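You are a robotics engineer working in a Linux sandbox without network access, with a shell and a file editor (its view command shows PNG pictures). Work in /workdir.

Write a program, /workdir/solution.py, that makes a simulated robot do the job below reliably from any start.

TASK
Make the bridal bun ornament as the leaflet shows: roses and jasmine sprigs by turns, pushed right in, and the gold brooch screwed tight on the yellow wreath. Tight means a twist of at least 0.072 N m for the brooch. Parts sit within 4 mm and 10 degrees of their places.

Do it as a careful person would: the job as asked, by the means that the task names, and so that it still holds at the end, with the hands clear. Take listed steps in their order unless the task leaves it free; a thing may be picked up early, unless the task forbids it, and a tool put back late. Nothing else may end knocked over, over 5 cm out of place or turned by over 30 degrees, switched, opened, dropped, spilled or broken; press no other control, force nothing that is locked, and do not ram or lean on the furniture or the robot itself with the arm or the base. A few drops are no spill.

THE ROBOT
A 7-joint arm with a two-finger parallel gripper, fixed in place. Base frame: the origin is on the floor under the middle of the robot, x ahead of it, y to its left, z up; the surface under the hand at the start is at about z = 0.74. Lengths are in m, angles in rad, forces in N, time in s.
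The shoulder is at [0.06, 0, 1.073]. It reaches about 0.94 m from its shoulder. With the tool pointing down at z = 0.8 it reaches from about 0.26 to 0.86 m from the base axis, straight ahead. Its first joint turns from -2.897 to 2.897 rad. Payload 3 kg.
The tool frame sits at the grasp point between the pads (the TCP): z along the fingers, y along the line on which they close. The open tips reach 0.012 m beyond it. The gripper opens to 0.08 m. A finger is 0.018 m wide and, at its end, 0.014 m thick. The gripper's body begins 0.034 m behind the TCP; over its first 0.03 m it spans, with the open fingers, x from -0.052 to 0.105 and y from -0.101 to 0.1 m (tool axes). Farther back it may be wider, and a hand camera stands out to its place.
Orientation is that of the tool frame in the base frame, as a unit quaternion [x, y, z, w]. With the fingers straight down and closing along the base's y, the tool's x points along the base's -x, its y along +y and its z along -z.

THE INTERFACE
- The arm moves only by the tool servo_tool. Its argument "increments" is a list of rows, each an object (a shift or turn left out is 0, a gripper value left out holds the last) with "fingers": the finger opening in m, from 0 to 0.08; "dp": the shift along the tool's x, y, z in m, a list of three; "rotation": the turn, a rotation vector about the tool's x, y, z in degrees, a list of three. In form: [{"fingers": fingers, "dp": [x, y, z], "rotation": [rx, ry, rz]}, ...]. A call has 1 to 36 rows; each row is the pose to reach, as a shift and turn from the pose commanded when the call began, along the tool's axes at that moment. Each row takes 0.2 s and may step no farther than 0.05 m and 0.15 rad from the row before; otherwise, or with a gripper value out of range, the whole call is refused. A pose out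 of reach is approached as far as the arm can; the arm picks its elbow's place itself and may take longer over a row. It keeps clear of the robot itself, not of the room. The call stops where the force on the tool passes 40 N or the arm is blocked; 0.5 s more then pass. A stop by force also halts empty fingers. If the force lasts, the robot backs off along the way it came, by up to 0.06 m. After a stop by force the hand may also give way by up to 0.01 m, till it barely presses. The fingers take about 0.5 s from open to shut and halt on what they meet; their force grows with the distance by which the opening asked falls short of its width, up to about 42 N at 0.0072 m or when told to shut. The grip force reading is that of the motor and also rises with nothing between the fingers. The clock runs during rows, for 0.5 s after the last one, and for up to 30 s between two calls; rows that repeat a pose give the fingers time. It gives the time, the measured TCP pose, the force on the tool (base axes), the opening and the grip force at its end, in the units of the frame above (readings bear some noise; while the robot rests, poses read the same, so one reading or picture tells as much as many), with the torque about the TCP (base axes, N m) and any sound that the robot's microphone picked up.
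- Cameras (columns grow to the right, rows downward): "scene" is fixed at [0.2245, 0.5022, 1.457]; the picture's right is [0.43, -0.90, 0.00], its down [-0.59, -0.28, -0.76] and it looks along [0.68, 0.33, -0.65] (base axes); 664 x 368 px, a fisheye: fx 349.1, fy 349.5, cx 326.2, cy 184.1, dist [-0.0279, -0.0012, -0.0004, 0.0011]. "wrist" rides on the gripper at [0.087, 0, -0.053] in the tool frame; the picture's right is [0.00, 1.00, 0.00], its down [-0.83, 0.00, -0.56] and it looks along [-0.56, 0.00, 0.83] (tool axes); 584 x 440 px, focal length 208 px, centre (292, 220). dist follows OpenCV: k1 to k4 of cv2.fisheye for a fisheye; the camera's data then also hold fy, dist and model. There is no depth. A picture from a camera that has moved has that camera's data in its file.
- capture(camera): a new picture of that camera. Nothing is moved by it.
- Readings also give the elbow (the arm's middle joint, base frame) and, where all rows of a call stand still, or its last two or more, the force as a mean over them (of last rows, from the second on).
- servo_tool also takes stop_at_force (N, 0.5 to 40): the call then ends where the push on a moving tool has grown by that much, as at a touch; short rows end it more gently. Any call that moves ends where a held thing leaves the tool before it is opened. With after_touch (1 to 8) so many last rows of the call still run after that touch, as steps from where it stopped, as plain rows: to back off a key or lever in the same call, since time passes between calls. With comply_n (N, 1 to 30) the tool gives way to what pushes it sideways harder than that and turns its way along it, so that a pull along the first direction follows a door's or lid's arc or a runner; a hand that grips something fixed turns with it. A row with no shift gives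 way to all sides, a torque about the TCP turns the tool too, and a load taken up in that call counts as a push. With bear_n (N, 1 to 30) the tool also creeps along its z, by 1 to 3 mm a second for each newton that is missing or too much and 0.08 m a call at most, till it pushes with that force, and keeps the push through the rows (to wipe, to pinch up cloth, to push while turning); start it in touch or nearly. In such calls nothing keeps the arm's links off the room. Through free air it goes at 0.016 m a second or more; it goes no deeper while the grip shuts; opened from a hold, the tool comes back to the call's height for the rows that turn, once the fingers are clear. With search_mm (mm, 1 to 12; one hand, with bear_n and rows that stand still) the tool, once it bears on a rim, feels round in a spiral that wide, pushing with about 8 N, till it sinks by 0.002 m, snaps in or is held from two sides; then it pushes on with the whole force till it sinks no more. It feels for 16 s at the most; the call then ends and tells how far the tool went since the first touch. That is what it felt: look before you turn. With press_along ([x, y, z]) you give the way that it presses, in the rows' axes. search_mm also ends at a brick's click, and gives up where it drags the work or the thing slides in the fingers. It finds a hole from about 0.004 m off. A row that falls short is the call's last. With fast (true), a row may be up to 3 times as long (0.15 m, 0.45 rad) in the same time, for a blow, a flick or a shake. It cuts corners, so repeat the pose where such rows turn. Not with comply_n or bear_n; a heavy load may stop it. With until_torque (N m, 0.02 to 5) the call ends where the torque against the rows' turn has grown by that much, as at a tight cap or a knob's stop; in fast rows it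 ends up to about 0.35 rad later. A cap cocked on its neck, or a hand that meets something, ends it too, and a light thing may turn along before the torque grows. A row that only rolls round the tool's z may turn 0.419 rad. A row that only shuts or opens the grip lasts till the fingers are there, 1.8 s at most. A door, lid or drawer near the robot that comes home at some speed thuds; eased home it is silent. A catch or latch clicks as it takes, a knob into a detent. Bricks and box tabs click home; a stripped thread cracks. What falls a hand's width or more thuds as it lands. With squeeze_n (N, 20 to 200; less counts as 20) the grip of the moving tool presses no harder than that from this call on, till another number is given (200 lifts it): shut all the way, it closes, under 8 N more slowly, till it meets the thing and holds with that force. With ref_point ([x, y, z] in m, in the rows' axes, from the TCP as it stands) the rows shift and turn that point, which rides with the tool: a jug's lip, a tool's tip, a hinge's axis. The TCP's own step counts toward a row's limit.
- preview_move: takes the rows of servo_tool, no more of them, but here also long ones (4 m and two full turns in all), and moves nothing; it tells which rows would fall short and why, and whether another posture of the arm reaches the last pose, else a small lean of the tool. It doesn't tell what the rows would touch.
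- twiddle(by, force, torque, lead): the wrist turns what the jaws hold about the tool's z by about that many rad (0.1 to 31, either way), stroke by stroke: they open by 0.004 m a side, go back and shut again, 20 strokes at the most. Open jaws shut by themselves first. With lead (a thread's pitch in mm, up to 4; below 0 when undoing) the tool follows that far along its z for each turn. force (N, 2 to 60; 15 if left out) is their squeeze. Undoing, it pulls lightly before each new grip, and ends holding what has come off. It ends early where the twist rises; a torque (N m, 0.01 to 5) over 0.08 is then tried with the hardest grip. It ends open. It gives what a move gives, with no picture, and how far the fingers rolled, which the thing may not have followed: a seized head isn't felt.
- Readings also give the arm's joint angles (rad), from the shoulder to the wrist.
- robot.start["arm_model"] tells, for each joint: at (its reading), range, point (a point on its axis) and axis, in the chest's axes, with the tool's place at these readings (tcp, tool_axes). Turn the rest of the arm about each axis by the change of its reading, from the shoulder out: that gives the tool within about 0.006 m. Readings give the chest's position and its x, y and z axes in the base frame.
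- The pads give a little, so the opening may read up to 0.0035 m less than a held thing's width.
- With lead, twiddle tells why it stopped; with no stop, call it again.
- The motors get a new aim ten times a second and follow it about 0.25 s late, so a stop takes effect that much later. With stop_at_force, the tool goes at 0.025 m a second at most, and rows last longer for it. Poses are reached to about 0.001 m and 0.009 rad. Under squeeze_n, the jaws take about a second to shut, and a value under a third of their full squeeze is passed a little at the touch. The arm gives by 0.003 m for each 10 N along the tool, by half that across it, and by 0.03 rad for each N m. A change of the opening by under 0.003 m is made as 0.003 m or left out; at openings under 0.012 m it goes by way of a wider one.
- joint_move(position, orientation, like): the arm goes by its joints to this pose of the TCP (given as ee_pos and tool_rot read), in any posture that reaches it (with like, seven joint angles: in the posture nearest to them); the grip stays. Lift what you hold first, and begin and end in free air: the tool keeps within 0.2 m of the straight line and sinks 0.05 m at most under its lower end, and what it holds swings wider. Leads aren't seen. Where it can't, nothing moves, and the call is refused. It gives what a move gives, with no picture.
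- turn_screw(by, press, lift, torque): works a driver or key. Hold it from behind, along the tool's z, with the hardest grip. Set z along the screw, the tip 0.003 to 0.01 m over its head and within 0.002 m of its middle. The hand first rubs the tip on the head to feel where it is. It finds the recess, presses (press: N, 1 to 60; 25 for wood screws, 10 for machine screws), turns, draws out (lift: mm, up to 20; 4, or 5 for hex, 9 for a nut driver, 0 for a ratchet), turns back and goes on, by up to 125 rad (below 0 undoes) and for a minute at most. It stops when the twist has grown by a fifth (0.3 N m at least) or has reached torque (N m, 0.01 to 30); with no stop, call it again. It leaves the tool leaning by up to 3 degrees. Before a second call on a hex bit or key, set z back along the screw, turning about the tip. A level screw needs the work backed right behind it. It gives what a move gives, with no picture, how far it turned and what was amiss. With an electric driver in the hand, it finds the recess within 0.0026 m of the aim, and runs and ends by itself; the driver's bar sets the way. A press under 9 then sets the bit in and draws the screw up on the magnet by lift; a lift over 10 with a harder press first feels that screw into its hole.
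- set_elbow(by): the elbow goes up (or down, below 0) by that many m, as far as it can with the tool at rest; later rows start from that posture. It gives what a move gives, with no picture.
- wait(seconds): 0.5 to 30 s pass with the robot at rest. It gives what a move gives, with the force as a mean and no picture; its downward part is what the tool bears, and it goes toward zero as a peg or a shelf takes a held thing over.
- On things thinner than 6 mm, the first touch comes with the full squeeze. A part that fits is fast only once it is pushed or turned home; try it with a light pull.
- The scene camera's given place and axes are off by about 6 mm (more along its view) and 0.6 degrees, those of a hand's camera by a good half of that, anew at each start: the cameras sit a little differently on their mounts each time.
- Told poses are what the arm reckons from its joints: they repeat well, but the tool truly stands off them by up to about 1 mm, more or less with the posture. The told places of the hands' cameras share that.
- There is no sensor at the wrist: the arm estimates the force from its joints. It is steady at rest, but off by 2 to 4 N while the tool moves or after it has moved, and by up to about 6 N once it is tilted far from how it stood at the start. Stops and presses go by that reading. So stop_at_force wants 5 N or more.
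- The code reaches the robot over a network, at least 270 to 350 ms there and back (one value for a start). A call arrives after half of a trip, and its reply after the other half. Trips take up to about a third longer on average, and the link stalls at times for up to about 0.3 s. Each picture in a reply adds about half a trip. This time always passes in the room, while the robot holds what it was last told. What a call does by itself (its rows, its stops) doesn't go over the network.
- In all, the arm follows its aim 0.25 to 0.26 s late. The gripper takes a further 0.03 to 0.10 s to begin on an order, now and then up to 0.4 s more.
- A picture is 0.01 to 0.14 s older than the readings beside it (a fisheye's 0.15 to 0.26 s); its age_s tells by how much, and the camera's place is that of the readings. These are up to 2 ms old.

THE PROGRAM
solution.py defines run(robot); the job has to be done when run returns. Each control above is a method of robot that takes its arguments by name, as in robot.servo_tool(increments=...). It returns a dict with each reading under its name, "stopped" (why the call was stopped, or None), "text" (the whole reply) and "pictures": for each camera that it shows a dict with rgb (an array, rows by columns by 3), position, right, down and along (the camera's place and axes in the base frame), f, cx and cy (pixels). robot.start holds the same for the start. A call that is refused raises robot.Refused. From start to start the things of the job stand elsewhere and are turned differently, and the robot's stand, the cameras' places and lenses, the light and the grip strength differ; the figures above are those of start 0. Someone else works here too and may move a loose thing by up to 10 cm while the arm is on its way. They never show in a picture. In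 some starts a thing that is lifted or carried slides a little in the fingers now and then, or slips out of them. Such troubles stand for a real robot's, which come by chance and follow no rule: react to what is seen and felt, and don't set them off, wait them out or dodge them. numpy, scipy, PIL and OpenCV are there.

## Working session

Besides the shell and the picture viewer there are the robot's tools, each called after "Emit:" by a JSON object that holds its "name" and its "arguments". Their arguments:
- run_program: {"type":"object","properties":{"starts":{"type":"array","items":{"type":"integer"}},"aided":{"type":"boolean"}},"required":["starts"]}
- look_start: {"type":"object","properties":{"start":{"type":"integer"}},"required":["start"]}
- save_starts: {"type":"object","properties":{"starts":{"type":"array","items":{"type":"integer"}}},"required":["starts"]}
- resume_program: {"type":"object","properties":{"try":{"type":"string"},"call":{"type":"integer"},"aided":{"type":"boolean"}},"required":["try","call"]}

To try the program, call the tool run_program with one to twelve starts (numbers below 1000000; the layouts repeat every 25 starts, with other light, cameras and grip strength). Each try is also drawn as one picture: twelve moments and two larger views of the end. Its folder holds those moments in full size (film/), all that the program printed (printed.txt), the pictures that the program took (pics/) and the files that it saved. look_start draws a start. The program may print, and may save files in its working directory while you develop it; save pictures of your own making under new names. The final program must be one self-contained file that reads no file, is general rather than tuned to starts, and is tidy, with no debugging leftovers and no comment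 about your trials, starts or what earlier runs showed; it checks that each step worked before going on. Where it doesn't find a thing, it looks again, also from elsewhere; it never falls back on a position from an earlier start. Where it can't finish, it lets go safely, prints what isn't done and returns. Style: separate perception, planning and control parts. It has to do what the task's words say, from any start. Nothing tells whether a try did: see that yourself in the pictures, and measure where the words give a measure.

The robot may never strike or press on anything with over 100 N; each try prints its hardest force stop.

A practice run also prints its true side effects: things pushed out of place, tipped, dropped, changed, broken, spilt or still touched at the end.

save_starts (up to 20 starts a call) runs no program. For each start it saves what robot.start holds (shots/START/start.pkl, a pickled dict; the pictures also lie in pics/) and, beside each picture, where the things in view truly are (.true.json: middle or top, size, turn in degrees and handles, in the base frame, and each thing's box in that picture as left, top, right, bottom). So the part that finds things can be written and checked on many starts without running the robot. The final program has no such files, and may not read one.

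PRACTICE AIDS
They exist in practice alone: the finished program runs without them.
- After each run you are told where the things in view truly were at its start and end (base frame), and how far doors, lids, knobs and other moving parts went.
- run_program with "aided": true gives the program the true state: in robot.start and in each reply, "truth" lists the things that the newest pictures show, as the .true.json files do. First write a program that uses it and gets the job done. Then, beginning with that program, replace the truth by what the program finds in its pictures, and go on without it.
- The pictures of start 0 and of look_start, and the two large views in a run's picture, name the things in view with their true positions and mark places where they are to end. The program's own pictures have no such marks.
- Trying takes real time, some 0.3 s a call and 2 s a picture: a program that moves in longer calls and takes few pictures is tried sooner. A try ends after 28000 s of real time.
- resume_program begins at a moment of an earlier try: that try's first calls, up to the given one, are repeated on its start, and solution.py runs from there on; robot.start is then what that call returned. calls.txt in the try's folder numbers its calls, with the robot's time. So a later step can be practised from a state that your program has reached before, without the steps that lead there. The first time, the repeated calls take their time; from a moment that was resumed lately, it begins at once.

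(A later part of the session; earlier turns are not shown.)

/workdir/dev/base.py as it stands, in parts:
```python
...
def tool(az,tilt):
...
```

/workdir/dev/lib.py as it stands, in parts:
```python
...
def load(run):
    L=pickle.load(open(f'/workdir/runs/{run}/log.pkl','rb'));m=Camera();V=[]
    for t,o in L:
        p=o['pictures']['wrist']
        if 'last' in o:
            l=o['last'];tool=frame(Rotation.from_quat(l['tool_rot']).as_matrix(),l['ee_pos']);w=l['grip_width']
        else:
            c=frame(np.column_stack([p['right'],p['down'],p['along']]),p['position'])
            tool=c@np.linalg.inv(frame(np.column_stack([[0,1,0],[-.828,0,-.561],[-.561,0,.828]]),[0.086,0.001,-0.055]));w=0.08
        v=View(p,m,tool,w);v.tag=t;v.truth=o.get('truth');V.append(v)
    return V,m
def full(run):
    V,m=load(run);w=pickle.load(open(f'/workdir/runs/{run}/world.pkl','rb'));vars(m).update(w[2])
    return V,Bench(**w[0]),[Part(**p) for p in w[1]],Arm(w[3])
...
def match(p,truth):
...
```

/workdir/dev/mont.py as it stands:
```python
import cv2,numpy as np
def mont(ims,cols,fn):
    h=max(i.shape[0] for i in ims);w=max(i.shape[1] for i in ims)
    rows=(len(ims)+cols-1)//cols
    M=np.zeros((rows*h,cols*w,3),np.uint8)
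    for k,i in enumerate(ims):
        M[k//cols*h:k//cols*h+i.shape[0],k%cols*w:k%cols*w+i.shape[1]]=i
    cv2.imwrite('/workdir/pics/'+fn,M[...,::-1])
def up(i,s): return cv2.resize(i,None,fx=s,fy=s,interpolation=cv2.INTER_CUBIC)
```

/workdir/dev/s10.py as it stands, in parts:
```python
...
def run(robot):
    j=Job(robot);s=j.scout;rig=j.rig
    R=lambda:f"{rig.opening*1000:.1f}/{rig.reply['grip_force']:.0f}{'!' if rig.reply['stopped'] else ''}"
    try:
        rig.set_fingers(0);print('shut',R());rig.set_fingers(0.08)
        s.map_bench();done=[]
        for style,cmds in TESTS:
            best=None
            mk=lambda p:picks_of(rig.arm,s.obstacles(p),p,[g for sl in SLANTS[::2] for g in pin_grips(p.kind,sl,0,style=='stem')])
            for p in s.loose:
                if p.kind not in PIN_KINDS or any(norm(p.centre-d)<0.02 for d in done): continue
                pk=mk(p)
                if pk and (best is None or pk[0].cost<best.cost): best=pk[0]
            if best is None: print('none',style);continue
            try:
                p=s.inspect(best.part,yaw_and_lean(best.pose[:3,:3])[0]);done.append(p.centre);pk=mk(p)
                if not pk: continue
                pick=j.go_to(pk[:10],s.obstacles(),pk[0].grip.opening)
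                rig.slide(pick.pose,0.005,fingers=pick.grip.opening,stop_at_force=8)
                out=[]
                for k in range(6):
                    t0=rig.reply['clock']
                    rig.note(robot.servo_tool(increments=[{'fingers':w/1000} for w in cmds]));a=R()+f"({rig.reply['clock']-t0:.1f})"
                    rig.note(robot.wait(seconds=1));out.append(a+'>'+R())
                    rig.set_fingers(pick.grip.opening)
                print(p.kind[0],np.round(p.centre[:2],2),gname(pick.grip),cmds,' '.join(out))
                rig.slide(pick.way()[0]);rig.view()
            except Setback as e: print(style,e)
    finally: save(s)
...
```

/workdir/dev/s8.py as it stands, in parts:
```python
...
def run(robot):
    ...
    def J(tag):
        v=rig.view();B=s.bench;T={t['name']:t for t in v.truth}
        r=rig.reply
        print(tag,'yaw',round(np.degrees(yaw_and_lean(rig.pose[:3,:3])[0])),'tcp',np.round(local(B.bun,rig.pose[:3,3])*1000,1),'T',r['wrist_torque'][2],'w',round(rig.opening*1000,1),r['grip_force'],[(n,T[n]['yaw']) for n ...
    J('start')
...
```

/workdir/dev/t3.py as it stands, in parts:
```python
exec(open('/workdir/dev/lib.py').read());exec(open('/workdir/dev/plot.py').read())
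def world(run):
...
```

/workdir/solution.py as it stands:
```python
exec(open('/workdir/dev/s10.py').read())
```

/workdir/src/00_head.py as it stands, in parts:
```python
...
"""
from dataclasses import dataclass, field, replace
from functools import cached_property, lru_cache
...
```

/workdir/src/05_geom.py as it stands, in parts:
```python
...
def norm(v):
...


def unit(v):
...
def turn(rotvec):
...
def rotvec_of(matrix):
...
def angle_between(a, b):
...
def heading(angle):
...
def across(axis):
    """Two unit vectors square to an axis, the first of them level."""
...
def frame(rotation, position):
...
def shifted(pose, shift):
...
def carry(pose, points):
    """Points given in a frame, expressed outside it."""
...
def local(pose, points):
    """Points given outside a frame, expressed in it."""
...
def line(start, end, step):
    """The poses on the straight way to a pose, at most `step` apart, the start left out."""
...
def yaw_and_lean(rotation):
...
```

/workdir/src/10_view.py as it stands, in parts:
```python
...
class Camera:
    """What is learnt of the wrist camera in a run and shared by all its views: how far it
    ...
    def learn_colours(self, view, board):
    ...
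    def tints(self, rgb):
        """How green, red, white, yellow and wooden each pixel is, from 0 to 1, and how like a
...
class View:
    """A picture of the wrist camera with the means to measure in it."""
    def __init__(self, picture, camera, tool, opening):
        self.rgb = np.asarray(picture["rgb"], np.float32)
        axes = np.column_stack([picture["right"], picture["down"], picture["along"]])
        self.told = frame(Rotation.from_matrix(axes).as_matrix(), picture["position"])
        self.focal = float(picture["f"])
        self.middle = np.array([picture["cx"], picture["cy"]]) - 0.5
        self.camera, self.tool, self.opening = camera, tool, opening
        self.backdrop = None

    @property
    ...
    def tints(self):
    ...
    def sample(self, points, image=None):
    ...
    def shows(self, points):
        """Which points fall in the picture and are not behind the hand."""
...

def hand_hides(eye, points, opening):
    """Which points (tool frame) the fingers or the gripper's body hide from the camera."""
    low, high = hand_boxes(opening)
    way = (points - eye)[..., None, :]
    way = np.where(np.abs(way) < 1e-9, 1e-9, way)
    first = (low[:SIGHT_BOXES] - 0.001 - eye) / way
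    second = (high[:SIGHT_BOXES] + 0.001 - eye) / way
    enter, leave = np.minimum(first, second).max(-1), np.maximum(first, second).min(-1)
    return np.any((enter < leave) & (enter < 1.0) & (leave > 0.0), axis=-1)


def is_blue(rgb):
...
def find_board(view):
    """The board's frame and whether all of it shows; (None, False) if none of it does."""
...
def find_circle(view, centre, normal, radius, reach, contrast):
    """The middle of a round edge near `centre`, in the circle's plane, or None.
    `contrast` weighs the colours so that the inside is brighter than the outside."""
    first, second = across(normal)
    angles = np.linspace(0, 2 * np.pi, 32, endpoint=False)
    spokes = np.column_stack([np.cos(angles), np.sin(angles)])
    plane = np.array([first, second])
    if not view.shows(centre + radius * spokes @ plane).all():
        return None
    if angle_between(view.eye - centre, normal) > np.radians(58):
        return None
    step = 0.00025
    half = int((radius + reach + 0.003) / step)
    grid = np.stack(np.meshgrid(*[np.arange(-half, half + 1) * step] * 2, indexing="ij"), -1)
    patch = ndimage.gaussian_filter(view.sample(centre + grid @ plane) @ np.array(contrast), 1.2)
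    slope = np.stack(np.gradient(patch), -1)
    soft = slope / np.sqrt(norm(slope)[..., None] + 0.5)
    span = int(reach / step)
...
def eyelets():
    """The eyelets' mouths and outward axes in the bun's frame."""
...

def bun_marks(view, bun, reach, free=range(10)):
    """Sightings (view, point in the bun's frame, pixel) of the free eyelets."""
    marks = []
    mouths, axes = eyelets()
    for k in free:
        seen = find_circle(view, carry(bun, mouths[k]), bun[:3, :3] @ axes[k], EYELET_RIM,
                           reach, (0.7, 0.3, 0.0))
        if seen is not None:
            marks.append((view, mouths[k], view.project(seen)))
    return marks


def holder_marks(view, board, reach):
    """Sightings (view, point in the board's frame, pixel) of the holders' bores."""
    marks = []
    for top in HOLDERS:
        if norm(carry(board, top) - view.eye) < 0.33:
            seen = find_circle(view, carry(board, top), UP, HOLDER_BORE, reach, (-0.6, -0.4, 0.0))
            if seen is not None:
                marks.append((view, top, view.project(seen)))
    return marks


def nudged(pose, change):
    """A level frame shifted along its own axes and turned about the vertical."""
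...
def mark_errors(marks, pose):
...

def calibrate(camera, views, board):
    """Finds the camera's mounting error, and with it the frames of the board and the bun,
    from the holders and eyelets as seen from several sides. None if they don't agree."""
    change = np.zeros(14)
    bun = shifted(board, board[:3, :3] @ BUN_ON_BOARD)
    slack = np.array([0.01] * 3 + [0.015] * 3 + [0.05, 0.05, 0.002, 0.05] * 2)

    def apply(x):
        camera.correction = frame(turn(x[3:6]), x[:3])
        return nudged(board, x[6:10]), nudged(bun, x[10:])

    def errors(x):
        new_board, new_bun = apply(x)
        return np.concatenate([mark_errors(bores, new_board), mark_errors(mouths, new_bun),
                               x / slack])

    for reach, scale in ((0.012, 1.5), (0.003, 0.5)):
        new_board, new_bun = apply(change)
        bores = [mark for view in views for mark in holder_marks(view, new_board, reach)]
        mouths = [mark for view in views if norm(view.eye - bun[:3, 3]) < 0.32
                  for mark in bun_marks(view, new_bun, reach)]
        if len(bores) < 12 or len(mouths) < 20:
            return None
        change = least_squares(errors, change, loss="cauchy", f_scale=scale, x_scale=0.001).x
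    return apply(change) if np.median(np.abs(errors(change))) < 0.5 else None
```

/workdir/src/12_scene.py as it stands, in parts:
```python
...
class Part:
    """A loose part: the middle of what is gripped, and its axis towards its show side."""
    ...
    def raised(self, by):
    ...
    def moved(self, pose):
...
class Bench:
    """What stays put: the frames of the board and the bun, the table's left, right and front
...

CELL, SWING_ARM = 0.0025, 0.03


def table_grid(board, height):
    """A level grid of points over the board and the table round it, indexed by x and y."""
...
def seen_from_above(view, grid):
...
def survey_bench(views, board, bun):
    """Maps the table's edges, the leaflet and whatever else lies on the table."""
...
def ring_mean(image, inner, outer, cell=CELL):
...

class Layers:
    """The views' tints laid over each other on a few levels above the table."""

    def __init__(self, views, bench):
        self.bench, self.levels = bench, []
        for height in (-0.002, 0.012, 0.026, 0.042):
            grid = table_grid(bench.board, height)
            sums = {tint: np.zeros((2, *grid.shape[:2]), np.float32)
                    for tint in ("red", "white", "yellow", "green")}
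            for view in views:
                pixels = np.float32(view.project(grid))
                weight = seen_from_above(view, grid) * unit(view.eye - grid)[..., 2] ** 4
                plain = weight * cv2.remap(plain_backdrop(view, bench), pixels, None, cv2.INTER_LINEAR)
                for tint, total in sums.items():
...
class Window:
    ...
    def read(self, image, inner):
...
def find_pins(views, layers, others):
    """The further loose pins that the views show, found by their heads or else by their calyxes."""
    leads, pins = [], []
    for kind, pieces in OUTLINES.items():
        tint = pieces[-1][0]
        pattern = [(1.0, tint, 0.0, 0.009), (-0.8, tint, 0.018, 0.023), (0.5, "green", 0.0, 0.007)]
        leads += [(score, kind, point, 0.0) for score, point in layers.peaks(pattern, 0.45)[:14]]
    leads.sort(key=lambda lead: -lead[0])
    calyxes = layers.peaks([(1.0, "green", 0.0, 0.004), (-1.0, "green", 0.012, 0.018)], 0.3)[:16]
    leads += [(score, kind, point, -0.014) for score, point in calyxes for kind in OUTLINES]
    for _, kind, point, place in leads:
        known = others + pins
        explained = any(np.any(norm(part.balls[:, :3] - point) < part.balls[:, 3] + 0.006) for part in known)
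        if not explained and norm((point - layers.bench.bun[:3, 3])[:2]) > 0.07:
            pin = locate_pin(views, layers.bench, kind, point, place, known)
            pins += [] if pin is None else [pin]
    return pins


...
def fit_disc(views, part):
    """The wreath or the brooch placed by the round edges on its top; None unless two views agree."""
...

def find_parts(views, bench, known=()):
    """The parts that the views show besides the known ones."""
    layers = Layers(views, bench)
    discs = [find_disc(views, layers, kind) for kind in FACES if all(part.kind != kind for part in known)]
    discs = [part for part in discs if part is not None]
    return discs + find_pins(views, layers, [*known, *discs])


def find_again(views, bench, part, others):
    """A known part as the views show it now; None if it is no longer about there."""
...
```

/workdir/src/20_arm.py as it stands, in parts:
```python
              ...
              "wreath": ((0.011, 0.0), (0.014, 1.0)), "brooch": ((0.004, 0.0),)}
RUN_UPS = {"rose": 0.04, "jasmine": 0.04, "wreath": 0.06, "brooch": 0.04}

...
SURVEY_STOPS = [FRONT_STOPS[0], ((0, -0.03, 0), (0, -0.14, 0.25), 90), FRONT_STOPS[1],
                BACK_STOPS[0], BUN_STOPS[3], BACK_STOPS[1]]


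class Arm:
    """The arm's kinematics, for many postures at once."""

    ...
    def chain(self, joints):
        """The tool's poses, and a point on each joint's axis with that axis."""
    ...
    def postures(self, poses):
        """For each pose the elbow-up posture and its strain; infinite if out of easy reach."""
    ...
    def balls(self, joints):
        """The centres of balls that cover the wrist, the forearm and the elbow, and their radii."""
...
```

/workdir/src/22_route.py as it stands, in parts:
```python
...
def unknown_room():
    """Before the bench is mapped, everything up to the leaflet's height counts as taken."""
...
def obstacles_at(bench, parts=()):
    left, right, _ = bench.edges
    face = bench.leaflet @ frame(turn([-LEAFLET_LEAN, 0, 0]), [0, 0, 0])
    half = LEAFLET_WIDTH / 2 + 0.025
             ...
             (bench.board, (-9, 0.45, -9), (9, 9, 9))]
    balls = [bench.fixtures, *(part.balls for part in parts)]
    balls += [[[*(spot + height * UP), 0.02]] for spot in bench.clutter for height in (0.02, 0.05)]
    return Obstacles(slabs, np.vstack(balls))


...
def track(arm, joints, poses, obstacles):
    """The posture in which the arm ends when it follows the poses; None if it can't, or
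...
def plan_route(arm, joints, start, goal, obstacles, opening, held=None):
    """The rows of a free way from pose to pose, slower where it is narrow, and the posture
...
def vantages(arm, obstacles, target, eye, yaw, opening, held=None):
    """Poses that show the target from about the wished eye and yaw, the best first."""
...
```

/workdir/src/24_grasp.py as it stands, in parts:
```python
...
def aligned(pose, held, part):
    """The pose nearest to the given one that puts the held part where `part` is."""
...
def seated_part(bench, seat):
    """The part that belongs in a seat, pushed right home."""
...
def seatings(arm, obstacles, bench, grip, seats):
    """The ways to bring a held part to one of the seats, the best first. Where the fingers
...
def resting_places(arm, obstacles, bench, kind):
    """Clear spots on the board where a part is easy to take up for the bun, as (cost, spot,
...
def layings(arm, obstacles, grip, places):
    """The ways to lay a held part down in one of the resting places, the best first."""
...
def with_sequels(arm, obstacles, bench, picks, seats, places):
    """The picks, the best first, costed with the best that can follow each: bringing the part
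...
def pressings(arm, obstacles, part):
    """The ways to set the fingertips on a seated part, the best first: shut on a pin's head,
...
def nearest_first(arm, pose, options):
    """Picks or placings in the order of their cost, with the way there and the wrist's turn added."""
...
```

```bash
cd /workdir; cat > dev/ed.py <<'E'
def sub(f,a,b,n=1):
    f=_p(f);s=open(f).read();assert a in s,(f,a);open(f,'w').write(s.replace(a,b,n))
def cut(f,a,b,new):
    f=_p(f);s=open(f).read();i=s.index(a);j=s.index(b,i) if b else len(s);open(f,'w').write(s[:i]+new+s[j:])
def add(f,new): open(_p(f),'a').write(new)
def _p(f):
    import glob
    return glob.glob(f'/workdir/src/{f:02d}_*')[0] if isinstance(f,int) else '/workdir/'+f
E
python - <<'E'
exec(open('dev/ed.py').read())
sub(10,'''        self.camera, self.tool, self.opening = camera, tool, opening
        self.backdrop = None
''','''        self.camera, self.tool, self.opening = camera, tool, opening
        self.backdrop = None
''')
sub(10,'''def hand_hides(eye''','''class PinchedView(View):
    """A view for measuring a soft part that the fingers narrow to a share of its width."""

    def __init__(self, view, share):
        vars(self).update(vars(view))
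        self.share, self.opening = share, view.opening / share

    def project(self, points):
        return super().project(carry(self.tool, local(self.tool, points) * [1.0, self.share, 1.0]))


def hand_hides(eye''')
sub(10,"np.radians(58)","np.radians(60)")
cut(10,'def bun_marks','def holder_marks','''def bun_marks(view, bun, reach, taken=()):
    """Sightings (view, point in the bun's frame, pixel) of the eyelets and the plate, as far as
    their seats are not taken."""
    circles = dict(enumerate(zip(*eyelets(), [EYELET_RIM] * 10)), wreath=(PLATE_HEIGHT * UP, UP, PLATE_RADIUS))
    marks = []
    for seat, (middle, axis, radius) in circles.items():
        if seat not in taken and norm(view.eye - bun[:3, 3]) < 0.32:
            seen = find_circle(view, carry(bun, middle), bun[:3, :3] @ axis, radius, reach, (0.7, 0.3, 0.0))
            if seen is not None:
                marks.append((view, middle, view.project(seen)))
    return marks


''')
cut(10,'def calibrate','    slack =','''def refit(pose, sight, least):
    """A level frame placed anew by the marks that `sight(frame, reach)` finds; None unless
    the least number of them agree."""
    for reach in (0.01, 0.002):
        marks = sight(pose, reach)
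        if len(marks) < least:
            return None
        pose = nudged(pose, least_squares(
            lambda x: np.append(mark_errors(marks, nudged(pose, x)), x / [0.02, 0.02, 0.0002, 0.1]),
            np.zeros(4), loss="cauchy", x_scale=0.001).x)
    return pose if np.median(np.abs(mark_errors(marks, pose))) < 0.8 else None


def calibrate(camera, views, board, bun):
    """Finds the camera's mounting error, and with it the frames of the board and the bun,
    from the holders and eyelets as seen from several sides. None if they don't agree."""
    change = np.zeros(14)
''')
sub(10,'''        mouths = [mark for view in views if norm(view.eye - bun[:3, 3]) < 0.32
                  for mark in bun_marks(view, new_bun, reach)]''','''        mouths = [mark for view in views for mark in bun_marks(view, new_bun, reach)]''')
sub(12,'''class Layers:
    """The views' tints laid over each other on a few levels above the table."""

    def __init__(self, views, bench):
        self.bench, self.levels = bench, []
        for height in (-0.002, 0.012, 0.026, 0.042):''','''def find_bun(views, board, rotation, taken=()):
    """The bun's frame, roughly: where a large round thing hides the board, and turned from
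    the given rotation so that the most eyelets show."""
    grid = table_grid(board, 0.02)
    seen = np.array([seen_from_above(view, grid) for view in views])
    hidden = (seen & [~is_blue(view.sample(grid)) for view in views]).sum(0) / np.maximum(seen.sum(0), 1)
    score = ring_mean(hidden, 0.0, 0.06) - ring_mean(hidden, 0.07, 0.085)
    score[np.any(np.abs(local(board, grid)[..., :2]) > BOARD_HALF - 0.03, axis=-1)] = -1.0
    spot = grid[np.unravel_index(score.argmax(), score.shape)] - 0.02 * UP
    return max((frame(rotation @ turn(yaw * UP), spot) for yaw in np.radians([0, -9, 9, 18])),
               key=lambda bun: sum(len(bun_marks(view, bun, 0.005, taken)) for view in views))


class Layers:
    """The views' tints laid over each other on a few levels above the board."""

    def __init__(self, views, bench, heights):
        self.bench, self.levels = bench, []
        for height in heights:''')
sub(12,'CELL, SWING_ARM = 0.0025, 0.03','CELL, SWING_ARM = 0.0025, 0.03\nTABLE_LEVELS, BUN_LEVELS = (-0.002, 0.012, 0.026, 0.042), (0.06, 0.075, 0.09)')
sub(12,'''        if not explained and norm((point - layers.bench.bun[:3, 3])[:2]) > 0.07:''','''        x, y, z = local(layers.bench.bun, point)
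        if not explained and (np.hypot(x, y) < 0.07) == (z > EYELET_HEIGHT):''')
sub(12,'''def find_parts(views, bench, known=()):
    """The parts that the views show besides the known ones."""
    layers = Layers(views, bench)''','''def find_parts(views, bench, known=(), heights=TABLE_LEVELS):
    """The parts that the views show at about these heights, besides the known ones."""
    layers = Layers(views, bench, heights)''')
add(12,'''

def glimpse(view, bench, part, others):
    """A part as one view shows it close to where it is expected; None if it isn't there."""
    if part.kind in FACES:
        sights = (find_circle(view, part.centre, part.axis, radius, 0.004, contrast)
                  for radius, contrast in TOP_EDGES[part.kind])
        return next((replace(part, centre=seen) for seen in sights if seen is not None), None)
    pin, head, stalk, _ = fit_pin([view], part, bench, others, (0.0005, 0.0007), (4, 3, 2, 1.5, 1.5))
    return pin if max(head, stalk) > 0.6 else None


def shows_colour(view, part):
    """Whether the part's own colour shows where it should be."""
    _, tint, inner, outer = FACES[part.kind][0] if part.kind in FACES else (1, OUTLINES[part.kind][-1][0], 0, 0.009)
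    plane = np.array(across(part.axis if part.kind in FACES else unit(view.eye - part.centre)))
    points = part.centre + (inner + outer) / 2 * heading(np.arange(24) * np.pi / 12)[:, :2] @ plane
    return np.mean(view.sample(points, np.maximum(view.tints[tint], view.tints["green"]))) > 0.5


def offset_of(part, other):
    """How far apart two poses of a part are: the distance and the angle."""
    return norm(part.centre - other.centre), angle_between(part.axis, other.axis)


''')
sub(20,'''                BACK_STOPS[0], BUN_STOPS[3], BACK_STOPS[1]]
''','''                BACK_STOPS[0], BUN_STOPS[3], BACK_STOPS[1]]
WIDER_STOPS = [((x, y, 0), (0.9 * x, y - 0.06, 0.22), yaw) for x, y, yaw in (
    (0.44, 0.08, 200), (0.44, -0.08, 150), (0.14, -0.1, 120), (-0.14, -0.1, 120), (-0.42, -0.08, 130),
    (-0.38, 0.08, 140), (-0.12, 0.1, 230), (0.12, 0.1, 230))]
''')
E
cat > src/30_rig.py <<'E'


# =============================================================================
# Control
# =============================================================================

MAX_ROWS, WIDE_OPEN = 34, 0.08
TOUCH, HOLDING_FORCE, TIGHT = 6.0, 0.7, 0.1
MAX_STEPS, MAX_SETBACKS = 120, 45


class Setback(Exception):
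    """A step did not work out; the job looks again and tries anew."""


class Rig:
    """The robot's moves and readings, and how it holds what it holds."""

    def __init__(self, robot):
        self.robot, self.arm, self.camera = robot, Arm(robot.start), Camera()
        self.grip = None
        self.note(robot.start)

    @property
    def held(self):
        return self.grip and self.grip.held

    def note(self, reply):
        self.pose = frame(Rotation.from_quat(reply["tool_rot"]).as_matrix(), reply["ee_pos"])
        self.joints = np.array(reply["joint angles"])
        self.opening, self.squeeze = float(reply["grip_width"]), float(reply["grip_force"])
        self.stopped = reply.get("stopped") or ""

    def call(self, control, **arguments):
        try:
            self.note(getattr(self.robot, control)(**arguments))
        except self.robot.Refused as refusal:
            raise Setback(f"{control} was refused: {refusal}") from refusal

    def view(self):
        return View(self.robot.capture(camera="wrist")["pictures"]["wrist"], self.camera, self.pose, self.opening)

    def apart(self, poses):
        """How far the tool is from each pose, a turn of 0.1 rad counting as 0.01 m."""
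        steps = np.linalg.inv(self.pose) @ poses
        return np.maximum(norm(steps[..., :3, 3]), 0.1 * norm(rotvec_of(steps[..., :3, :3])))

    def follow(self, poses, fingers=None, **options):
        """Runs the poses as rows; tells whether it got through without a stop. A light grip
        can read as lost when it isn't, so that stop is looked into before it counts."""
        for _ in range(len(poses) + 4):
            steps = np.linalg.inv(self.pose) @ poses[:MAX_ROWS]
            steps = np.concatenate([line(np.eye(4), steps[0], 0.048), steps[1:]])
            rows = [{"dp": step[:3, 3].tolist(),
                     "rotation": np.degrees(rotvec_of(step[:3, :3])).tolist(),
                     **({} if fingers is None else {"fingers": float(fingers)})} for step in steps]
            self.call("servo_tool", increments=rows, **options)
            if "left the tool" in self.stopped:
                self.check_hold()
                poses = poses[min(self.apart(poses[:MAX_ROWS]).argmin() + 1, len(poses) - 1):]
            elif self.stopped or self.apart(poses[:MAX_ROWS][-1]) > 0.015:
                return False
            elif len(poses) <= MAX_ROWS:
                return True
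            else:
                poses = poses[MAX_ROWS:]
        return False

    def slide(self, pose, step=0.008, **options):
        """Goes straight to a pose, by `step` a row."""
        return self.follow(line(self.pose, pose, step), **options)

    def feel_to(self, pose, step=0.0025):
        """Goes slowly to a pose and tells how far short of it the hand met something. The force
        reading wanders, so a stop counts only if it comes again at the same place."""
        short = np.inf
        while not self.slide(pose, step, stop_at_force=TOUCH):
            back = self.pose[:3, 3] - pose[:3, 3]
            short, before = norm(back), short
            if short < 0.002 or short > before - 0.002:
                return short
            self.slide(shifted(self.pose, 0.003 * unit(back)))
        return 0.0

    def set_fingers(self, opening):
        self.call("servo_tool", increments=[{"fingers": float(opening)}])

    def check_hold(self):
        """Makes sure, by the grip's force or else by sight, that the part is still held."""
        for _ in range(3):
            if self.grip is None or self.squeeze > HOLDING_FORCE:
                return
            self.call("wait", seconds=0.5)
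        if not shows_colour(self.pinched(self.view()), self.held.moved(self.pose)):
            kind, self.grip = self.held.kind, None
            raise Setback(f"the {kind} is not in the fingers")

    def pinched(self, view):
        return PinchedView(view, min(self.opening / self.grip.width, 1.0))

    def raise_elbow(self):
        """Brings the elbow back up if it has drifted to the side."""
        best, _ = self.arm.postures(self.pose[None])
        heights = self.arm.chain(np.array([best[0], self.joints]))[1][:, 3, 2]
        if heights[0] - heights[1] > 0.015:
            self.call("set_elbow", by=float(heights[0] - heights[1]))

    def travel(self, goals, obstacles, opening=None):
        """Goes through free air to the first of the goals that there is a way to, and tells
        which that is. A goal is a series of poses: the arm stops at the first one, in a
        posture from which it can go on to the others."""
        self.raise_elbow()
        widest = self.opening if opening is None else max(opening, self.opening)
        for index, goal in enumerate(goals[:10]):
            route = plan_route(self.arm, self.joints, self.pose, goal[0], obstacles, widest, self.held)
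            if route is not None and track(self.arm, route[1], goal, obstacles) is not None:
                if not self.follow(route[0], opening):
                    raise Setback("the arm was held up on its way")
                return index
        raise Setback("there is no free way")
E
cat > src/40_job.py <<'E'


class Scout:
    """Takes the camera round, and keeps what is known: the bench, the loose parts, the seats
    that are taken, and how many parts have been searched for in vain."""

    def __init__(self, rig):
        self.rig, self.bench, self.calibrated = rig, None, False
        self.loose, self.taken, self.lost = [], set(), 0

    def parts(self, without=None):
        return ([part for part in self.loose if part is not without]
                + [seated_part(self.bench, seat) for seat in self.taken if seat != without])

    def obstacles(self, without=None):
        return obstacles_at(self.bench, self.parts(without))

    def missing(self):
        """How many parts are neither known to lie somewhere, nor seated, nor held."""
        kinds = [part.kind for part in (*self.parts(), self.rig.held) if part]
        return sum(max(len(seats) - kinds.count(kind), 0) for kind, seats in SEATS.items())

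    def look(self, target, eye, yaw, obstacles=None):
        """A view of the target from about that eye and yaw."""
        rig, obstacles = self.rig, obstacles or self.obstacles()
        opening = WIDE_OPEN if rig.grip is None else None
        poses = vantages(rig.arm, obstacles, target, eye, yaw, opening or rig.opening, rig.held)
        rig.travel(poses[:, None], obstacles, opening)
        return rig.view()

    def tour(self, stops):
        """Views from those of the stops that can be reached. A stop is (target, eye, yaw in
        degrees) in the board's frame."""
        board, views = self.bench.board, []
        facing = np.arctan2(board[1, 0], board[0, 0])
        for target, eye, yaw in stops:
            with suppress(Setback):
                views.append(self.look(carry(board, target), carry(board, eye), facing + np.radians(yaw)))
        if len(views) < 2:
            raise Setback("the camera cannot be taken round")
        return views

    def close_ups(self, target, yaw=None):
        """Two near views of a spot, from either side."""
        yaw = yaw_and_lean(self.rig.pose[:3, :3])[0] if yaw is None else yaw
        eye = target + 0.14 * UP - 0.04 * heading(yaw)
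        eyes = sorted((eye + side * heading(yaw + np.pi / 2) for side in (-0.05, 0.05)),
                      key=lambda eye: norm(eye - carry(self.rig.pose, CAMERA_ON_TOOL)))
        return [self.look(target, eye, yaw) for eye in eyes]

    def overlook(self, spot):
        bearing = self.rig.arm.bearing(spot)
        return self.look(spot, spot + 0.38 * UP - 0.15 * heading(bearing), bearing,
                         None if self.bench else unknown_room())

    def seek_board(self):
        """Follows what shows of the board, or else looks round, till one view holds all of it."""
        view = self.rig.view()
        ahead = self.rig.arm.bearing(self.rig.pose[:3, 3])
        for swing in (0.0, 0.7, -0.7, 1.4, -1.4):
            for _ in range(3):
                board, whole = find_board(view)
                if whole:
                    return board, view
                if board is None or norm(board[:2, 3]) > 0.95:
                    break
                view = self.overlook(board[:3, 3])
            view = self.overlook(0.6 * heading(ahead + swing) + TABLE_Z * UP)
        raise Setback("the board is not to be seen")

    def map_bench(self):
        """Finds the board, calibrates the camera on it and maps all that lies round it."""
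        board, overview = self.seek_board()
        self.rig.camera.learn_colours(overview, board)
        self.bench = survey_bench([overview], board, find_bun([overview], board, board[:3, :3]))
        views = [overview, *self.tour(FRONT_STOPS + BUN_STOPS + BACK_STOPS)]
        frames = calibrate(self.rig.camera, views, board, find_bun(views, board, board[:3, :3]))
        if frames is None:
            raise Setback("the views of the board do not agree")
        self.bench, self.calibrated = survey_bench(views, *frames), True
        self.loose = find_parts(views, self.bench)

    def place_bun(self, views, guess):
        """Places the bun anew near a guess; tells whether the views show it there."""
        bun = refit(guess, lambda pose, reach: [mark for view in views
                                                for mark in bun_marks(view, pose, reach, self.taken)], 2)
        if bun is None:
            top = "brooch" if "brooch" in self.taken else "wreath"
            disc_seen = fit_disc(views, Part(top, carry(guess, SEATED_TOPS[top] * UP), UP))
            bun = disc_seen and shifted(guess, (disc_seen.centre - guess[:3, 3]) * [1, 1, 0])
        if bun is not None:
            self.bench = replace(self.bench, bun=bun)
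        return bun is not None

    def survey(self):
        """Looks over the whole bench and places the board, the bun and all parts anew."""
        for _ in range(2):
            views = self.tour(SURVEY_STOPS)
            board = refit(self.bench.board, lambda pose, reach: [mark for view in views
                                                                 for mark in holder_marks(view, pose, reach)], 8)
            if board is not None:
                break
            self.bench = replace(self.bench, board=self.seek_board()[0])
        else:
            raise Setback("the board cannot be placed")
        self.bench = replace(self.bench, board=board)
        if not (self.place_bun(views, self.bench.bun)
                or self.place_bun(views, find_bun(views, board, self.bench.bun[:3, :3], self.taken))):
            raise Setback("the bun cannot be placed")
        self.loose = []
        self.gather(views)
        if self.missing() > self.lost:
            self.gather(self.check_seats(), BUN_LEVELS)
        if self.missing() > self.lost:
            self.gather(views + self.tour(WIDER_STOPS))
        self.lost = self.missing()

    def gather(self, views, heights=TABLE_LEVELS):
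        self.loose += find_parts(views, self.bench, self.parts(), heights)

    def inspect(self, part, yaw):
        """Places a part and its neighbours anew from close by, and gives the part."""
        views = self.close_ups(part.centre, yaw)
        near = [other for other in self.loose if norm(other.centre - part.centre) < 0.075
                and all(view.shows(other.balls[:, :3]).all() for view in views)]
        found = {}
        for old in dict.fromkeys([part, *near]):
            self.loose.remove(old)
            found[old] = find_again(views, self.bench, old, self.parts())
            self.loose += [found[old]] if found[old] else []
        if self.missing():
            self.gather(views)
        if found[part] is None:
            raise Setback(f"the {part.kind} is not where it was")
        return found[part]

    def check_seats(self):
        """Looks at the bun, places it anew and measures how each seated part sits; a seat
        whose part doesn't show counts as free again. Gives the views."""
        views = self.close_ups(carry(self.bench.bun, PLATE_HEIGHT * UP))
        if not self.place_bun(views, self.bench.bun):
            self.lost = -1
            raise Setback("the bun is not where it was")
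        self.offsets = {}
        for seat in list(self.taken):
            home = seated_part(self.bench, seat)
            seen = find_seated(views, self.bench, home, self.parts(seat))
            if seen is None:
                self.taken.remove(seat)
            else:
                self.offsets[seat] = norm(seen.centre - home.centre)
        return views


class Job:
    """The steps of the job."""

    def __init__(self, robot):
        self.rig = Rig(robot)
        self.scout = Scout(self.rig)
        self.tried, self.cleared, self.tight = [], False, False

    def free_seats(self, kind):
        return [seat for seat in SEATS[kind] if seat not in self.scout.taken]

    def full_bun(self, without=None):
        """The obstacles as they will be once all pins are in."""
        scout = self.scout
        pins = [seated_part(scout.bench, seat) for seat in range(10)]
        return obstacles_at(scout.bench, scout.parts(without) + pins)

    def plan(self, parts, seats):
        """The picks for the easiest of the parts; makeshift grips only come in where no square
        one is good, and a pick like one that has failed comes late."""
        arm, scout = self.rig.arm, self.scout
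        places = resting_places(arm, self.full_bun(), scout.bench, parts[0].kind)
        plans = []
        for picks_of in (square_picks, makeshift_picks) if parts[0].kind in PIN_KINDS else (square_picks,):
            for part in parts:
                obstacles = scout.obstacles(part)
                picks = [replace(pick, cost=pick.cost + 2 * likeness(pick.pose, self.tried))
                         for pick in picks_of(arm, obstacles, part)]
                plans += with_sequels(arm, obstacles, scout.bench, picks, seats, places)
                if plans and picks_of is makeshift_picks:
                    break
            plans.sort(key=lambda pick: pick.cost)
            if plans and plans[0].cost < GOOD_COST:
                break
            parts = [plans[0].part] if plans else parts
        return [pick for pick in plans if pick.part is plans[0].part][:16]

    def go_to(self, options, opening=None):
        """Goes to where the last straight move of the best reachable pick or placing begins."""
        options = nearest_first(self.rig.arm, self.rig.pose, options)
        return options[self.rig.travel([option.way() for option in options], self.scout.obstacles(), opening)]

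    def take(self, picks):
        """Grips a part and lifts it."""
        rig, scout = self.rig, self.scout
        if not picks:
            raise Setback("there is no room to grip the part")
        rig.set_fingers(picks[0].grip.opening)
        pick = self.go_to([pick for pick in picks if pick.grip.opening == picks[0].grip.opening])
        self.tried.append(pick.pose)
        seen = glimpse(rig.view(), scout.bench, pick.part, scout.parts(pick.part))
        if seen is None or norm(seen.centre - pick.part.centre) > 0.003:
            raise Setback(f"the {pick.part.kind} has moved")
        try:
            if rig.feel_to(pick.pose) > 0.004:
                raise Setback("the hand met something on its way down")
            rig.set_fingers(pick.grip.pinch)
            held = pick.part.moved(np.linalg.inv(rig.pose))
            held.centre[1] = pick.grip.held.centre[1]
            rig.grip = replace(pick.grip, held=held)
        finally:
            rig.slide(pick.way()[0])
        rig.check_hold()
        scout.loose.remove(pick.part)
        self.tried.pop()

    def check_grip(self, view, shift, swing):
        """Measures how the part lies in the fingers; it mustn't have slid by more than given."""
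        rig, scout = self.rig, self.scout
        rig.check_hold()
        expected = rig.held.moved(rig.pose)
        seen = glimpse(rig.pinched(view), scout.bench, expected, scout.parts())
        if seen is None or np.any(np.greater(offset_of(seen, expected), (shift, swing))):
            raise Setback(f"the {expected.kind} has slid in the fingers")
        return seen.moved(np.linalg.inv(rig.pose))

    def let_go(self, placing):
        rig = self.rig
        rig.grip = None
        rig.set_fingers(placing.opening)
        rig.slide(shifted(rig.pose, placing.back))

    def lay_down(self):
        """Lays the held part in a clear spot."""
        rig, scout = self.rig, self.scout
        places = resting_places(rig.arm, self.full_bun(), scout.bench, rig.held.kind)
        placing = self.go_to(layings(rig.arm, scout.obstacles(), rig.grip, places)[:40])
        rig.feel_to(placing.pose, 0.003)
        scout.loose.append(placing.part)
        self.let_go(placing)

    def bring_home(self, placings):
        """Takes the held part to its seat and into it, as far as the fingers can go."""
        rig, scout = self.rig, self.scout
        placing = self.go_to(placings)
        short = norm(placing.part.centre - seated_part(scout.bench, placing.seat).centre)
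        view = rig.view()
        scout.place_bun([view], scout.bench.bun)
        rig.grip.held = self.check_grip(view, 0.0035, 0.15)
        home = seated_part(scout.bench, placing.seat)
        try:
            for height in (*APPROACHES[home.kind], short):
                if rig.feel_to(aligned(placing.pose, rig.held, home.raised(height)), 0.002) > 0.006:
                    raise Setback(f"the {home.kind} does not go in")
                self.check_grip(rig.view(), 0.003, 0.2)
        except Setback:
            rig.slide(placing.way()[0], 0.004)
            raise
        return placing

    def press(self, seat):
        """Pushes a seated part right in with the fingertips."""
        rig, scout = self.rig, self.scout
        home = seated_part(scout.bench, seat)
        placings = pressings(rig.arm, scout.obstacles(seat), home)
        if not placings:
            raise Setback(f"there is no room to push the {home.kind} in")
        placing = self.go_to(placings, placings[0].opening)
        rig.feel_to(shifted(placing.pose, -0.0025 * home.axis), 0.002)
        rig.slide(placing.way()[0])

    def screw_tight(self):
        """Turns the brooch down the post till it twice resists the twist that counts as tight."""
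        rig, firm = self.rig, 0
        for _ in range(8):
            rig.call("twiddle", by=15, force=15, torque=TIGHT, lead=1.0)
            firm = firm + 1 if "torque asked for" in rig.stopped else 0
            if firm == 2:
                return True
        return False

    def fit(self, placings):
        """Fits the held part in a seat and checks that it sits there."""
        scout = self.scout
        placing = self.bring_home(placings)
        scout.taken.add(placing.seat)
        if placing.seat == "brooch":
            self.rig.grip = None
            self.tight = self.screw_tight()
            placing.opening = self.rig.opening
        self.let_go(placing)
        if placing.seat in range(10):
            self.press(placing.seat)
        scout.check_seats()
        if placing.seat not in scout.taken:
            raise Setback(f"the {placing.part.kind} does not sit in its place")

    def advance(self, parts, seats):
        """Takes the easiest of the parts to one of the seats, or lays it down where it is easier
        to grip. Tells whether any of them can be gripped."""
        rig, scout = self.rig, self.scout
        picks = self.plan(parts, seats) if parts else []
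        if picks:
            part = scout.inspect(picks[0].part, yaw_and_lean(picks[0].pose[:3, :3])[0])
            self.take(self.plan([part], seats))
            placings = seatings(rig.arm, scout.obstacles(), scout.bench, rig.grip, seats)
            if placings:
                self.fit(placings)
            else:
                self.lay_down()
        return bool(picks)

    def step(self):
        """Does the next thing that is to be done; tells whether there was one."""
        scout = self.scout
        if not scout.calibrated:
            scout.map_bench()
        elif self.rig.grip:
            self.lay_down()
        elif scout.missing() > scout.lost:
            scout.survey()
        else:
            for kind in filter(self.free_seats, SEATS):
                wanted = [part for part in scout.loose if part.kind == kind]
                in_the_way = [pin for pin in scout.loose if pin.kind in PIN_KINDS and pin.kind != kind
                              and any(norm(pin.centre - part.centre) < 0.06 for part in wanted)]
                if self.advance(wanted, self.free_seats(kind)) or self.advance(in_the_way, ()):
                    return True
            return False
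        return True

    def work(self):
        setbacks = 0
        for _ in range(MAX_STEPS):
            try:
                if not self.step():
                    break
            except Setback as setback:
                print(f"Trying again: {setback}.")
                setbacks += 1
                if setbacks > MAX_SETBACKS:
                    break


def run(robot):
    Job(robot).work()
E
python - <<'E'
exec(open('/workdir/dev/ed.py').read())
sub(0,'from dataclasses','from contextlib import suppress\nfrom dataclasses')
sub(20,'''RUN_UPS = {''','''APPROACHES = {"rose": (0.028, 0.015), "jasmine": (0.028, 0.015), "wreath": (0.024,), "brooch": (0.012,)}
RUN_UPS = {''')
sub(12,'''def shows_colour''','''def find_seated(views, bench, home, others):
    """The part that the views show in a seat; None if they show none there."""
    if home.kind in FACES:
        return fit_disc(views, home)
    pin, head, _, witnesses = fit_pin(views, home, bench, others, (1.0, 1e-6))
    return pin if head > 0.5 and witnesses > 1 and all(shows_colour(view, pin) for view in views) else None


def shows_colour''')
E
cat > dev/rt.py <<'E'
# runtime dev helpers: loads src, logs views and calls
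exec(open('/workdir/dev/lib.py').read())
import traceback
LOG=[];DBG=open('dbg.txt','w');T0=time.time();ST={}
def dbg(*a): print(*a,file=DBG,flush=True)
def mm(v,d=1): return str(np.round(np.array(v)*1000,d).tolist() if d else np.round(np.array(v)*1000).astype(int).tolist()).replace(' ','')
def caller(skip=('follow','slide','travel','go_to','look','_v','set_fingers','_note','call','<listcomp>','feel_to','_feel','close_ups')):
    f=sys._getframe(1)
    while f.f_code.co_name in skip: f=f.f_back
    return f.f_code.co_name
def truth_err(p,truth,R=np.eye(3)):
    if not truth or not any(p.kind in t['name'] for t in truth): return ''
    e,dt,tt=match(p,truth);return f'TRUE err {mm(e@R/1000)} dtilt {dt:.0f} ({tt})'
def _v(self):
    reply=self.robot.capture(camera='wrist')
    v=View(reply['pictures']['wrist'],self.camera,self.pose,self.opening)
    J=ST.get('job');B=J and J.scout.bench
    o={'pictures':{'wrist':reply['pictures']['wrist']},'truth':reply.get('truth'),'last':{k:x for k,x in self.reply.items() if k not in('truth','pictures')},'held':self.held and (self.held.kind,self.held.centre,self.held.axis),
       'bun':B and B.bun,'board':B and B.board,'taken':J and set(J.scout.taken),'loose':J and [(p.kind,p.centre,p.axis) for p in J.scout.loose]}
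    v.n=len(LOG);v.truth=reply.get('truth');LOG.append((caller(),o))
    dbg('  view',v.n,caller())
    return v
Rig.view=_v
_n=Rig.note
def _note(self,r):
    _n(self,r);self.reply=r
    extra=[l for l in r.get('text','').split('\n') if l.split(':')[0] not in r and l.strip()] if hasattr(self,'began') else ''
    self.began=1;aim=getattr(self,'aim',None);e=''
    if aim is not None: d=np.linalg.inv(self.pose)@aim;e=f'err {mm(d[:3,3])} {np.degrees(norm(rotvec_of(d[:3,:3]))):.1f}'
    dbg(f"  {r['clock']:.1f} {caller()} w{self.opening*1000:.1f}/{self.squeeze} F{mm(np.array(r['force'])/1000,0)} {e}",(r.get('stopped') or '')[:90],r.get('sound',''),r.get('fingers rolled',''),extra or '')
Rig.note=_note
_fo=Rig.follow
def follow(self,poses,*a,**k):
    self.aim=poses[-1]
    try: return _fo(self,poses,*a,**k)
    finally: self.aim=None
Rig.follow=follow
def gname(g):
    h=getattr(g,'held',g)
    return 'a%.0f'%np.degrees(np.arctan2(-h.axis[0],-h.axis[2]))+('k%.0f'%np.degrees(np.arcsin(-h.axis[1])) if abs(h.axis[1])>.02 else '')+'d%.0f'%(h.centre[2]*1000)
def clock(): return f"{ST['job'].rig.reply['clock']:.0f}s v{len(LOG)}"
_go=Job.go_to
def go_to(self,options,*a):
    p=_go(self,options,*a);B=self.scout.bench;tilt=round(np.degrees(angle_between(p.part.axis,UP)));lean=round(np.degrees(angle_between(p.pose[:3,2],-UP)))
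    if isinstance(p,Pick): dbg(clock(),'TAKE',p.part.kind,mm(local(B.board,p.part.centre),0),'tilt',tilt,gname(p.grip),f'c{p.cost:.1f} lean {lean}',truth_err(p.part,LOG[-1][1]['truth']))
    else: dbg(clock(),caller(('go_to',)).upper(),p.seat if p.seat is not None else mm(local(B.board,p.part.centre),0),'tilt',tilt,f'c{p.cost:.1f} lean {lean} back {norm(p.back)*1000:.0f}')
    return p
Job.go_to=go_to
_gl=glimpse;_fp=fit_pin
def fit_pin(*a,**k):
    ST['fit']=r=_fp(*a,**k);return r
def glimpse(view,bench,part,others):
    r=_gl(view,bench,part,others);s='';q=r
    if part.kind in PIN_KINDS: q=ST['fit'][0];s='%.2f %.2f'%ST['fit'][1:3]
    T=np.linalg.inv(view.tool)
    if q: s+=f' d{mm((q.centre-part.centre)@view.tool[:3,:3])} {gname(part.moved(T))}>{gname(q.moved(T))}'
    dbg(' glimpse',view.n,'held' if isinstance(view,PinchedView) else 'hover','ok' if r else 'NONE',s,truth_err(part,view.truth,view.tool[:3,:3]))
    return r
_pb=Scout.place_bun
def place_bun(self,views,guess):
    r=_pb(self,views,guess);d=np.linalg.inv(guess)@self.bench.bun
    dbg(' bun',len(views),r and (mm(d[:3,3]),round(float(np.degrees(np.arctan2(d[1,0],d[0,0]))),1)));return r
Scout.place_bun=place_bun
_cs=Scout.check_seats
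def check_seats(self,*a):
    was=set(self.taken);r=_cs(self,*a)
    dbg(clock(),'SEATS',' '.join(f'{k}:{v*1000:.1f}' for k,v in self.offsets.items()),'GONE %s'%(was-self.taken) if was-self.taken else '')
    return r
Scout.check_seats=check_seats
_sv=Scout.survey
def survey(self):
    _sv(self);dbg(clock(),'SURVEY missing',self.missing())
Scout.survey=survey
def _si(self,*a): dbg(clock(),'SETBACK',*a)
Setback.__init__=_si
def save(scout):
    pickle.dump(LOG,open('log.pkl','wb'))
    if scout.bench: pickle.dump(({k:v for k,v in vars(scout.bench).items() if k!='fixtures'},[dict(kind=p.kind,centre=p.centre,axis=p.axis) for p in scout.loose],vars(scout.rig.camera),{k:v for k,v in scout.rig.robot.start.items() if k!='pictures'}),open('world.pkl','wb'))
_ji=Job.__init__
def _init(self,robot): _ji(self,robot);ST['job']=self
Job.__init__=_init
_run=run
def run(robot):
    try: _run(robot)
    finally:
        j=ST['job'];save(j.scout);dbg(clock(),'END real',round(time.time()-T0),'cpu',round(time.process_time()),'taken',len(j.scout.taken),'tight',j.tight)
def resumed(robot,run,view):
    w=pickle.load(open(f'/workdir/runs/{run}/world.pkl','rb'));o=pickle.load(open(f'/workdir/runs/{run}/log.pkl','rb'))[view][1]
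    for k,v in w[3].items(): robot.start.setdefault(k,v)
    j=Job(robot);s=j.scout;s.bench=Bench(**{**w[0],'bun':o['bun'],'board':o['board']});s.loose=[Part(*p) for p in o['loose']];s.taken=set(o['taken']);s.calibrated=True;vars(j.rig.camera).update(w[2])
    return j
E
echo "exec(open('/workdir/dev/rt.py').read())" > solution.py
cat > dev/t9.py <<'E'
exec(open('/workdir/dev/lib.py').read())
for r in open('/workdir/dev/all.txt').read().split()[::4]:
    V,B,P,arm=full(r);t=time.time()
    ov=[v for v in V if find_board(v)[1]][0]
    a=find_bun([ov],B.board,B.board[:3,:3]);b=find_bun(V[-9:],B.board,B.board[:3,:3]@turn(0.2*UP))
    c=refit(b,lambda p,r:[m for v in V[-6:-4] for m in bun_marks(v,p,r)],2)
    d=refit(b,lambda p,r:[m for v in V[-6:-4] for m in bun_marks(v,p,r,range(10))],2)
    f=lambda x:x is not None and (np.round(local(B.bun,x[:3,3])*1000,1),round(float(np.degrees(rotvec_of(x[:3,:3]@B.bun[:3,:3].T)[2])),1))
    print(r,f(a),f(b),f(c),f(d),round(time.time()-t,1))
V,B,P,arm=full('015_start1');L=pickle.load(open('/workdir/runs/015_start1/log.pkl','rb'))
W=full('020_start1');L2=pickle.load(open('/workdir/runs/020_start1/log.pkl','rb'))
for k,(v,(t,o)) in enumerate(zip(V+W[0],L+L2)):
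    if o['held'] and k%2:
        h=Part(*o['held']);pv=PinchedView(v,min(1,v.opening/HOLDS[h.kind][0]));e=h.moved(v.tool);s=glimpse(pv,B,e,[])
        print(k,h.kind,s and (np.round((s.centre-e.centre)@v.tool[:3,:3]*1000,1),np.round(np.degrees(np.cross(e.axis,s.axis)@v.tool[:3,:3]))),h.kind in PIN_KINDS and np.round(fit_pin([pv],e,B,[],(0.0005, 0.0007), (4, 3, 2, 1.5, 1.5))[1:3],2),shows_colour(pv,e),np.round(-match(e,v.truth)[0]@v.tool[:3,:3],1),round(match(e,v.truth)[1]))
E
OMP_NUM_THREADS=1 python dev/t9.py 2>&1 | sed 's/array//g'
```

```text
Traceback (most recent call last):
  File "/workdir/dev/t9.py", line 5, in <module>
    a=find_bun([ov],B.board,B.board[:3,:3]);b=find_bun(V[-9:],B.board,B.board[:3,:3]@turn(0.2*UP))
  File "/workdir/src/12_scene.py", line 218, in find_bun
    hidden = (seen & [~is_blue(view.sample(grid)) for view in views]).sum(0) / np.maximum(seen.sum(0), 1)
              ~~~~~^~~~~~~~~~~~~~~~~~~~~~~~~~~~~~~~~~~~~~~~~~~~~~~~~
TypeError: ufunc 'bitwise_and' not supported for the input types, and the inputs could not be safely coerced to any supported types according to the casting rule ''safe''
```

```bash
cd /workdir; python - <<'E'
exec(open('/workdir/dev/ed.py').read())
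sub(12,'(seen & [~is_blue','(seen * [~is_blue')
E
OMP_NUM_THREADS=1 python dev/t9.py 2>&1 | sed 's/array//g'
```

```text
009_start0 (([-0.1, -2.5,  0. ]), 0.0) (([-0.1, -0. ,  0. ]), 29.5) (([-0.1,  0. ,  0. ]), 36.0) (([-0.1,  0. ,  0. ]), 29.5) 2.6
008_start4 (([-2.7, -2.4,  0.3]), -0.1) (([-0.2,  0.1,  0.3]), 29.4) (([-0.1,  0. ,  0.3]), 36.0) False 2.7
010_start8 (([-2.6, -5. ,  0.1]), 0.0) (([-0.1, -0. ,  0.1]), 2.5) (([-0.1,  0.1,  0. ]), -0.0) (([-0. ,  0.1,  0.1]), 2.5) 2.5
010_start12 (([-2.4, -4.9, -0.1]), -0.0) (([ 0.1,  0.1, -0.1]), 29.4) (([ 0.1,  0. , -0.1]), 36.0) (([ 0.1,  0.1, -0.1]), 29.4) 2.5
010_start16 (([-12.5, -12.5,   0. ]), 0.0) (([ 0., -0.,  0.]), 29.5) (([ 0.1, -0. ,  0. ]), 35.9) (([0.1, 0.1, 0. ]), 29.5) 2.5
011_start20 (([-5.1, -9.9, -0.1]), 0.0) (([-0.1,  0.1, -0.1]), 29.5) (([ 0. ,  0.1, -0.1]), 36.0) (([ 0.1,  0.1, -0.1]), 29.5) 2.5
011_start24 (([ 0. , -2.6,  0.2]), -0.0) (([-2.5, -0.1,  0.2]), 29.4) (([0. , 0. , 0.1]), 36.0) (([0. , 0.1, 0.2]), 29.4) 2.5
13 rose (([-0.7,  0.4,  0.5]), ([-0.,  1.,  0.])) [0.95 1.  ] True [ 0.8 -1.2 -1.1] 0
15 rose (([-0. ,  0.2,  2.1]), ([-0., -2.,  0.])) [0.93 1.  ] True [0.7 0.7 1. ] 2
17 rose (([0.2, 0.3, 1.7]), ([-0.,  1.,  0.])) [0.93 0.99] True [0.8 0.9 0.8] -1
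19 rose (([0.3, 0.1, 2.1]), ([-0.,  1.,  0.])) [0.91 0.99] True [0.9 0.6 1. ] -2
21 rose (([0.2, 0.4, 1.3]), ([-0.,  2.,  0.])) [0.95 1.  ] True [0.7 0.7 0.5] -1
29 rose (([0.8, 0.4, 0.3]), ([-0.,  1.,  0.])) [0.85 1.  ] True [ 2.   0.1 -1. ] 0
31 rose (([-0. ,  0.6,  0.8]), ([-0.,  1.,  0.])) [0.84 1.  ] True [ 1.5  0.3 -0.7] 0
33 rose (([ 0.7, -0.1,  0.8]), ([ 0.,  1., -0.])) [0.82 0.99] True [ 1.6 -0.2 -1.1] 0
35 rose (([0.5, 0.2, 0.8]), ([-0., -0.,  0.])) [0.94 0.  ] False [ 1.4  0.3 -0.3] 0
43 rose (([ 0.2,  0. , -0.7]), ([-0.,  1., -0.])) [0.87 0.  ] True [-0.4 -0.1 -1.2] -1
45 rose (([ 0.3,  0. , -0.5]), ([-0.,  1., -0.])) [0.6 0. ] True [ 0.2  0.1 -1.3] 0
47 rose None [0.57 0.  ] True [ 1.  -0.7 -0.3] 2
55 rose (([0.4, 0.5, 0. ]), ([ 1., -0.,  2.])) [0.43 0.6 ] True [ 1.1 -0.8 -0.6] 0
61 rose (([-0.5,  0.3,  0.8]), ([-0.,  0.,  0.])) [0.96 0.98] True [ 0.1 -0.5 -1.3] 1
63 rose (([-0.4,  0. ,  0.8]), ([-0.,  1.,  0.])) [0.92 0.98] True [-0.4 -0.6 -1.4] 1
65 rose (([-0.4, -0.2,  0.9]), ([ 0.,  1., -0.])) [0.95 0.99] True [-0.5 -1.  -1.2] 2
73 jasmine (([-0.2, -1.7,  0. ]), ([0., 0., 0.])) [0.82 0.  ] True [ 0.3 -0.3 -0.6] -2
79 wreath (([1.5, 0. , 0. ]), ([0., 0., 0.])) False False [ 1.2 -0.5 -1.2] 0
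81 wreath (([0.8, 0.1, 0. ]), ([0., 0., 0.])) False True [ 0.8 -1.1 -1.1] 0
87 brooch (([ 0.7, -0. ,  0. ]), ([0., 0., 0.])) False True [ 0.6 -0.5 -1.9] 0
89 brooch (([-0.3, -0.6,  0. ]), ([0., 0., 0.])) False True [ 0.1 -1.2 -2.2] 0
91 brooch (([-3.3, -0.3, -0. ]), ([0., 0., 0.])) False True [ 0.6 -1.  -3.5] 1
93 brooch (([-3.1, -0.2, -0. ]), ([0., 0., 0.])) False True [ 0.2 -1.2 -4.4] 1
```

```bash
cd /workdir; sed -i 's/view.tints\["green"\]))) > 0.5/view.tints["green"]))) > 0.4/' src/12_scene.py
```

```text
(no output)
```

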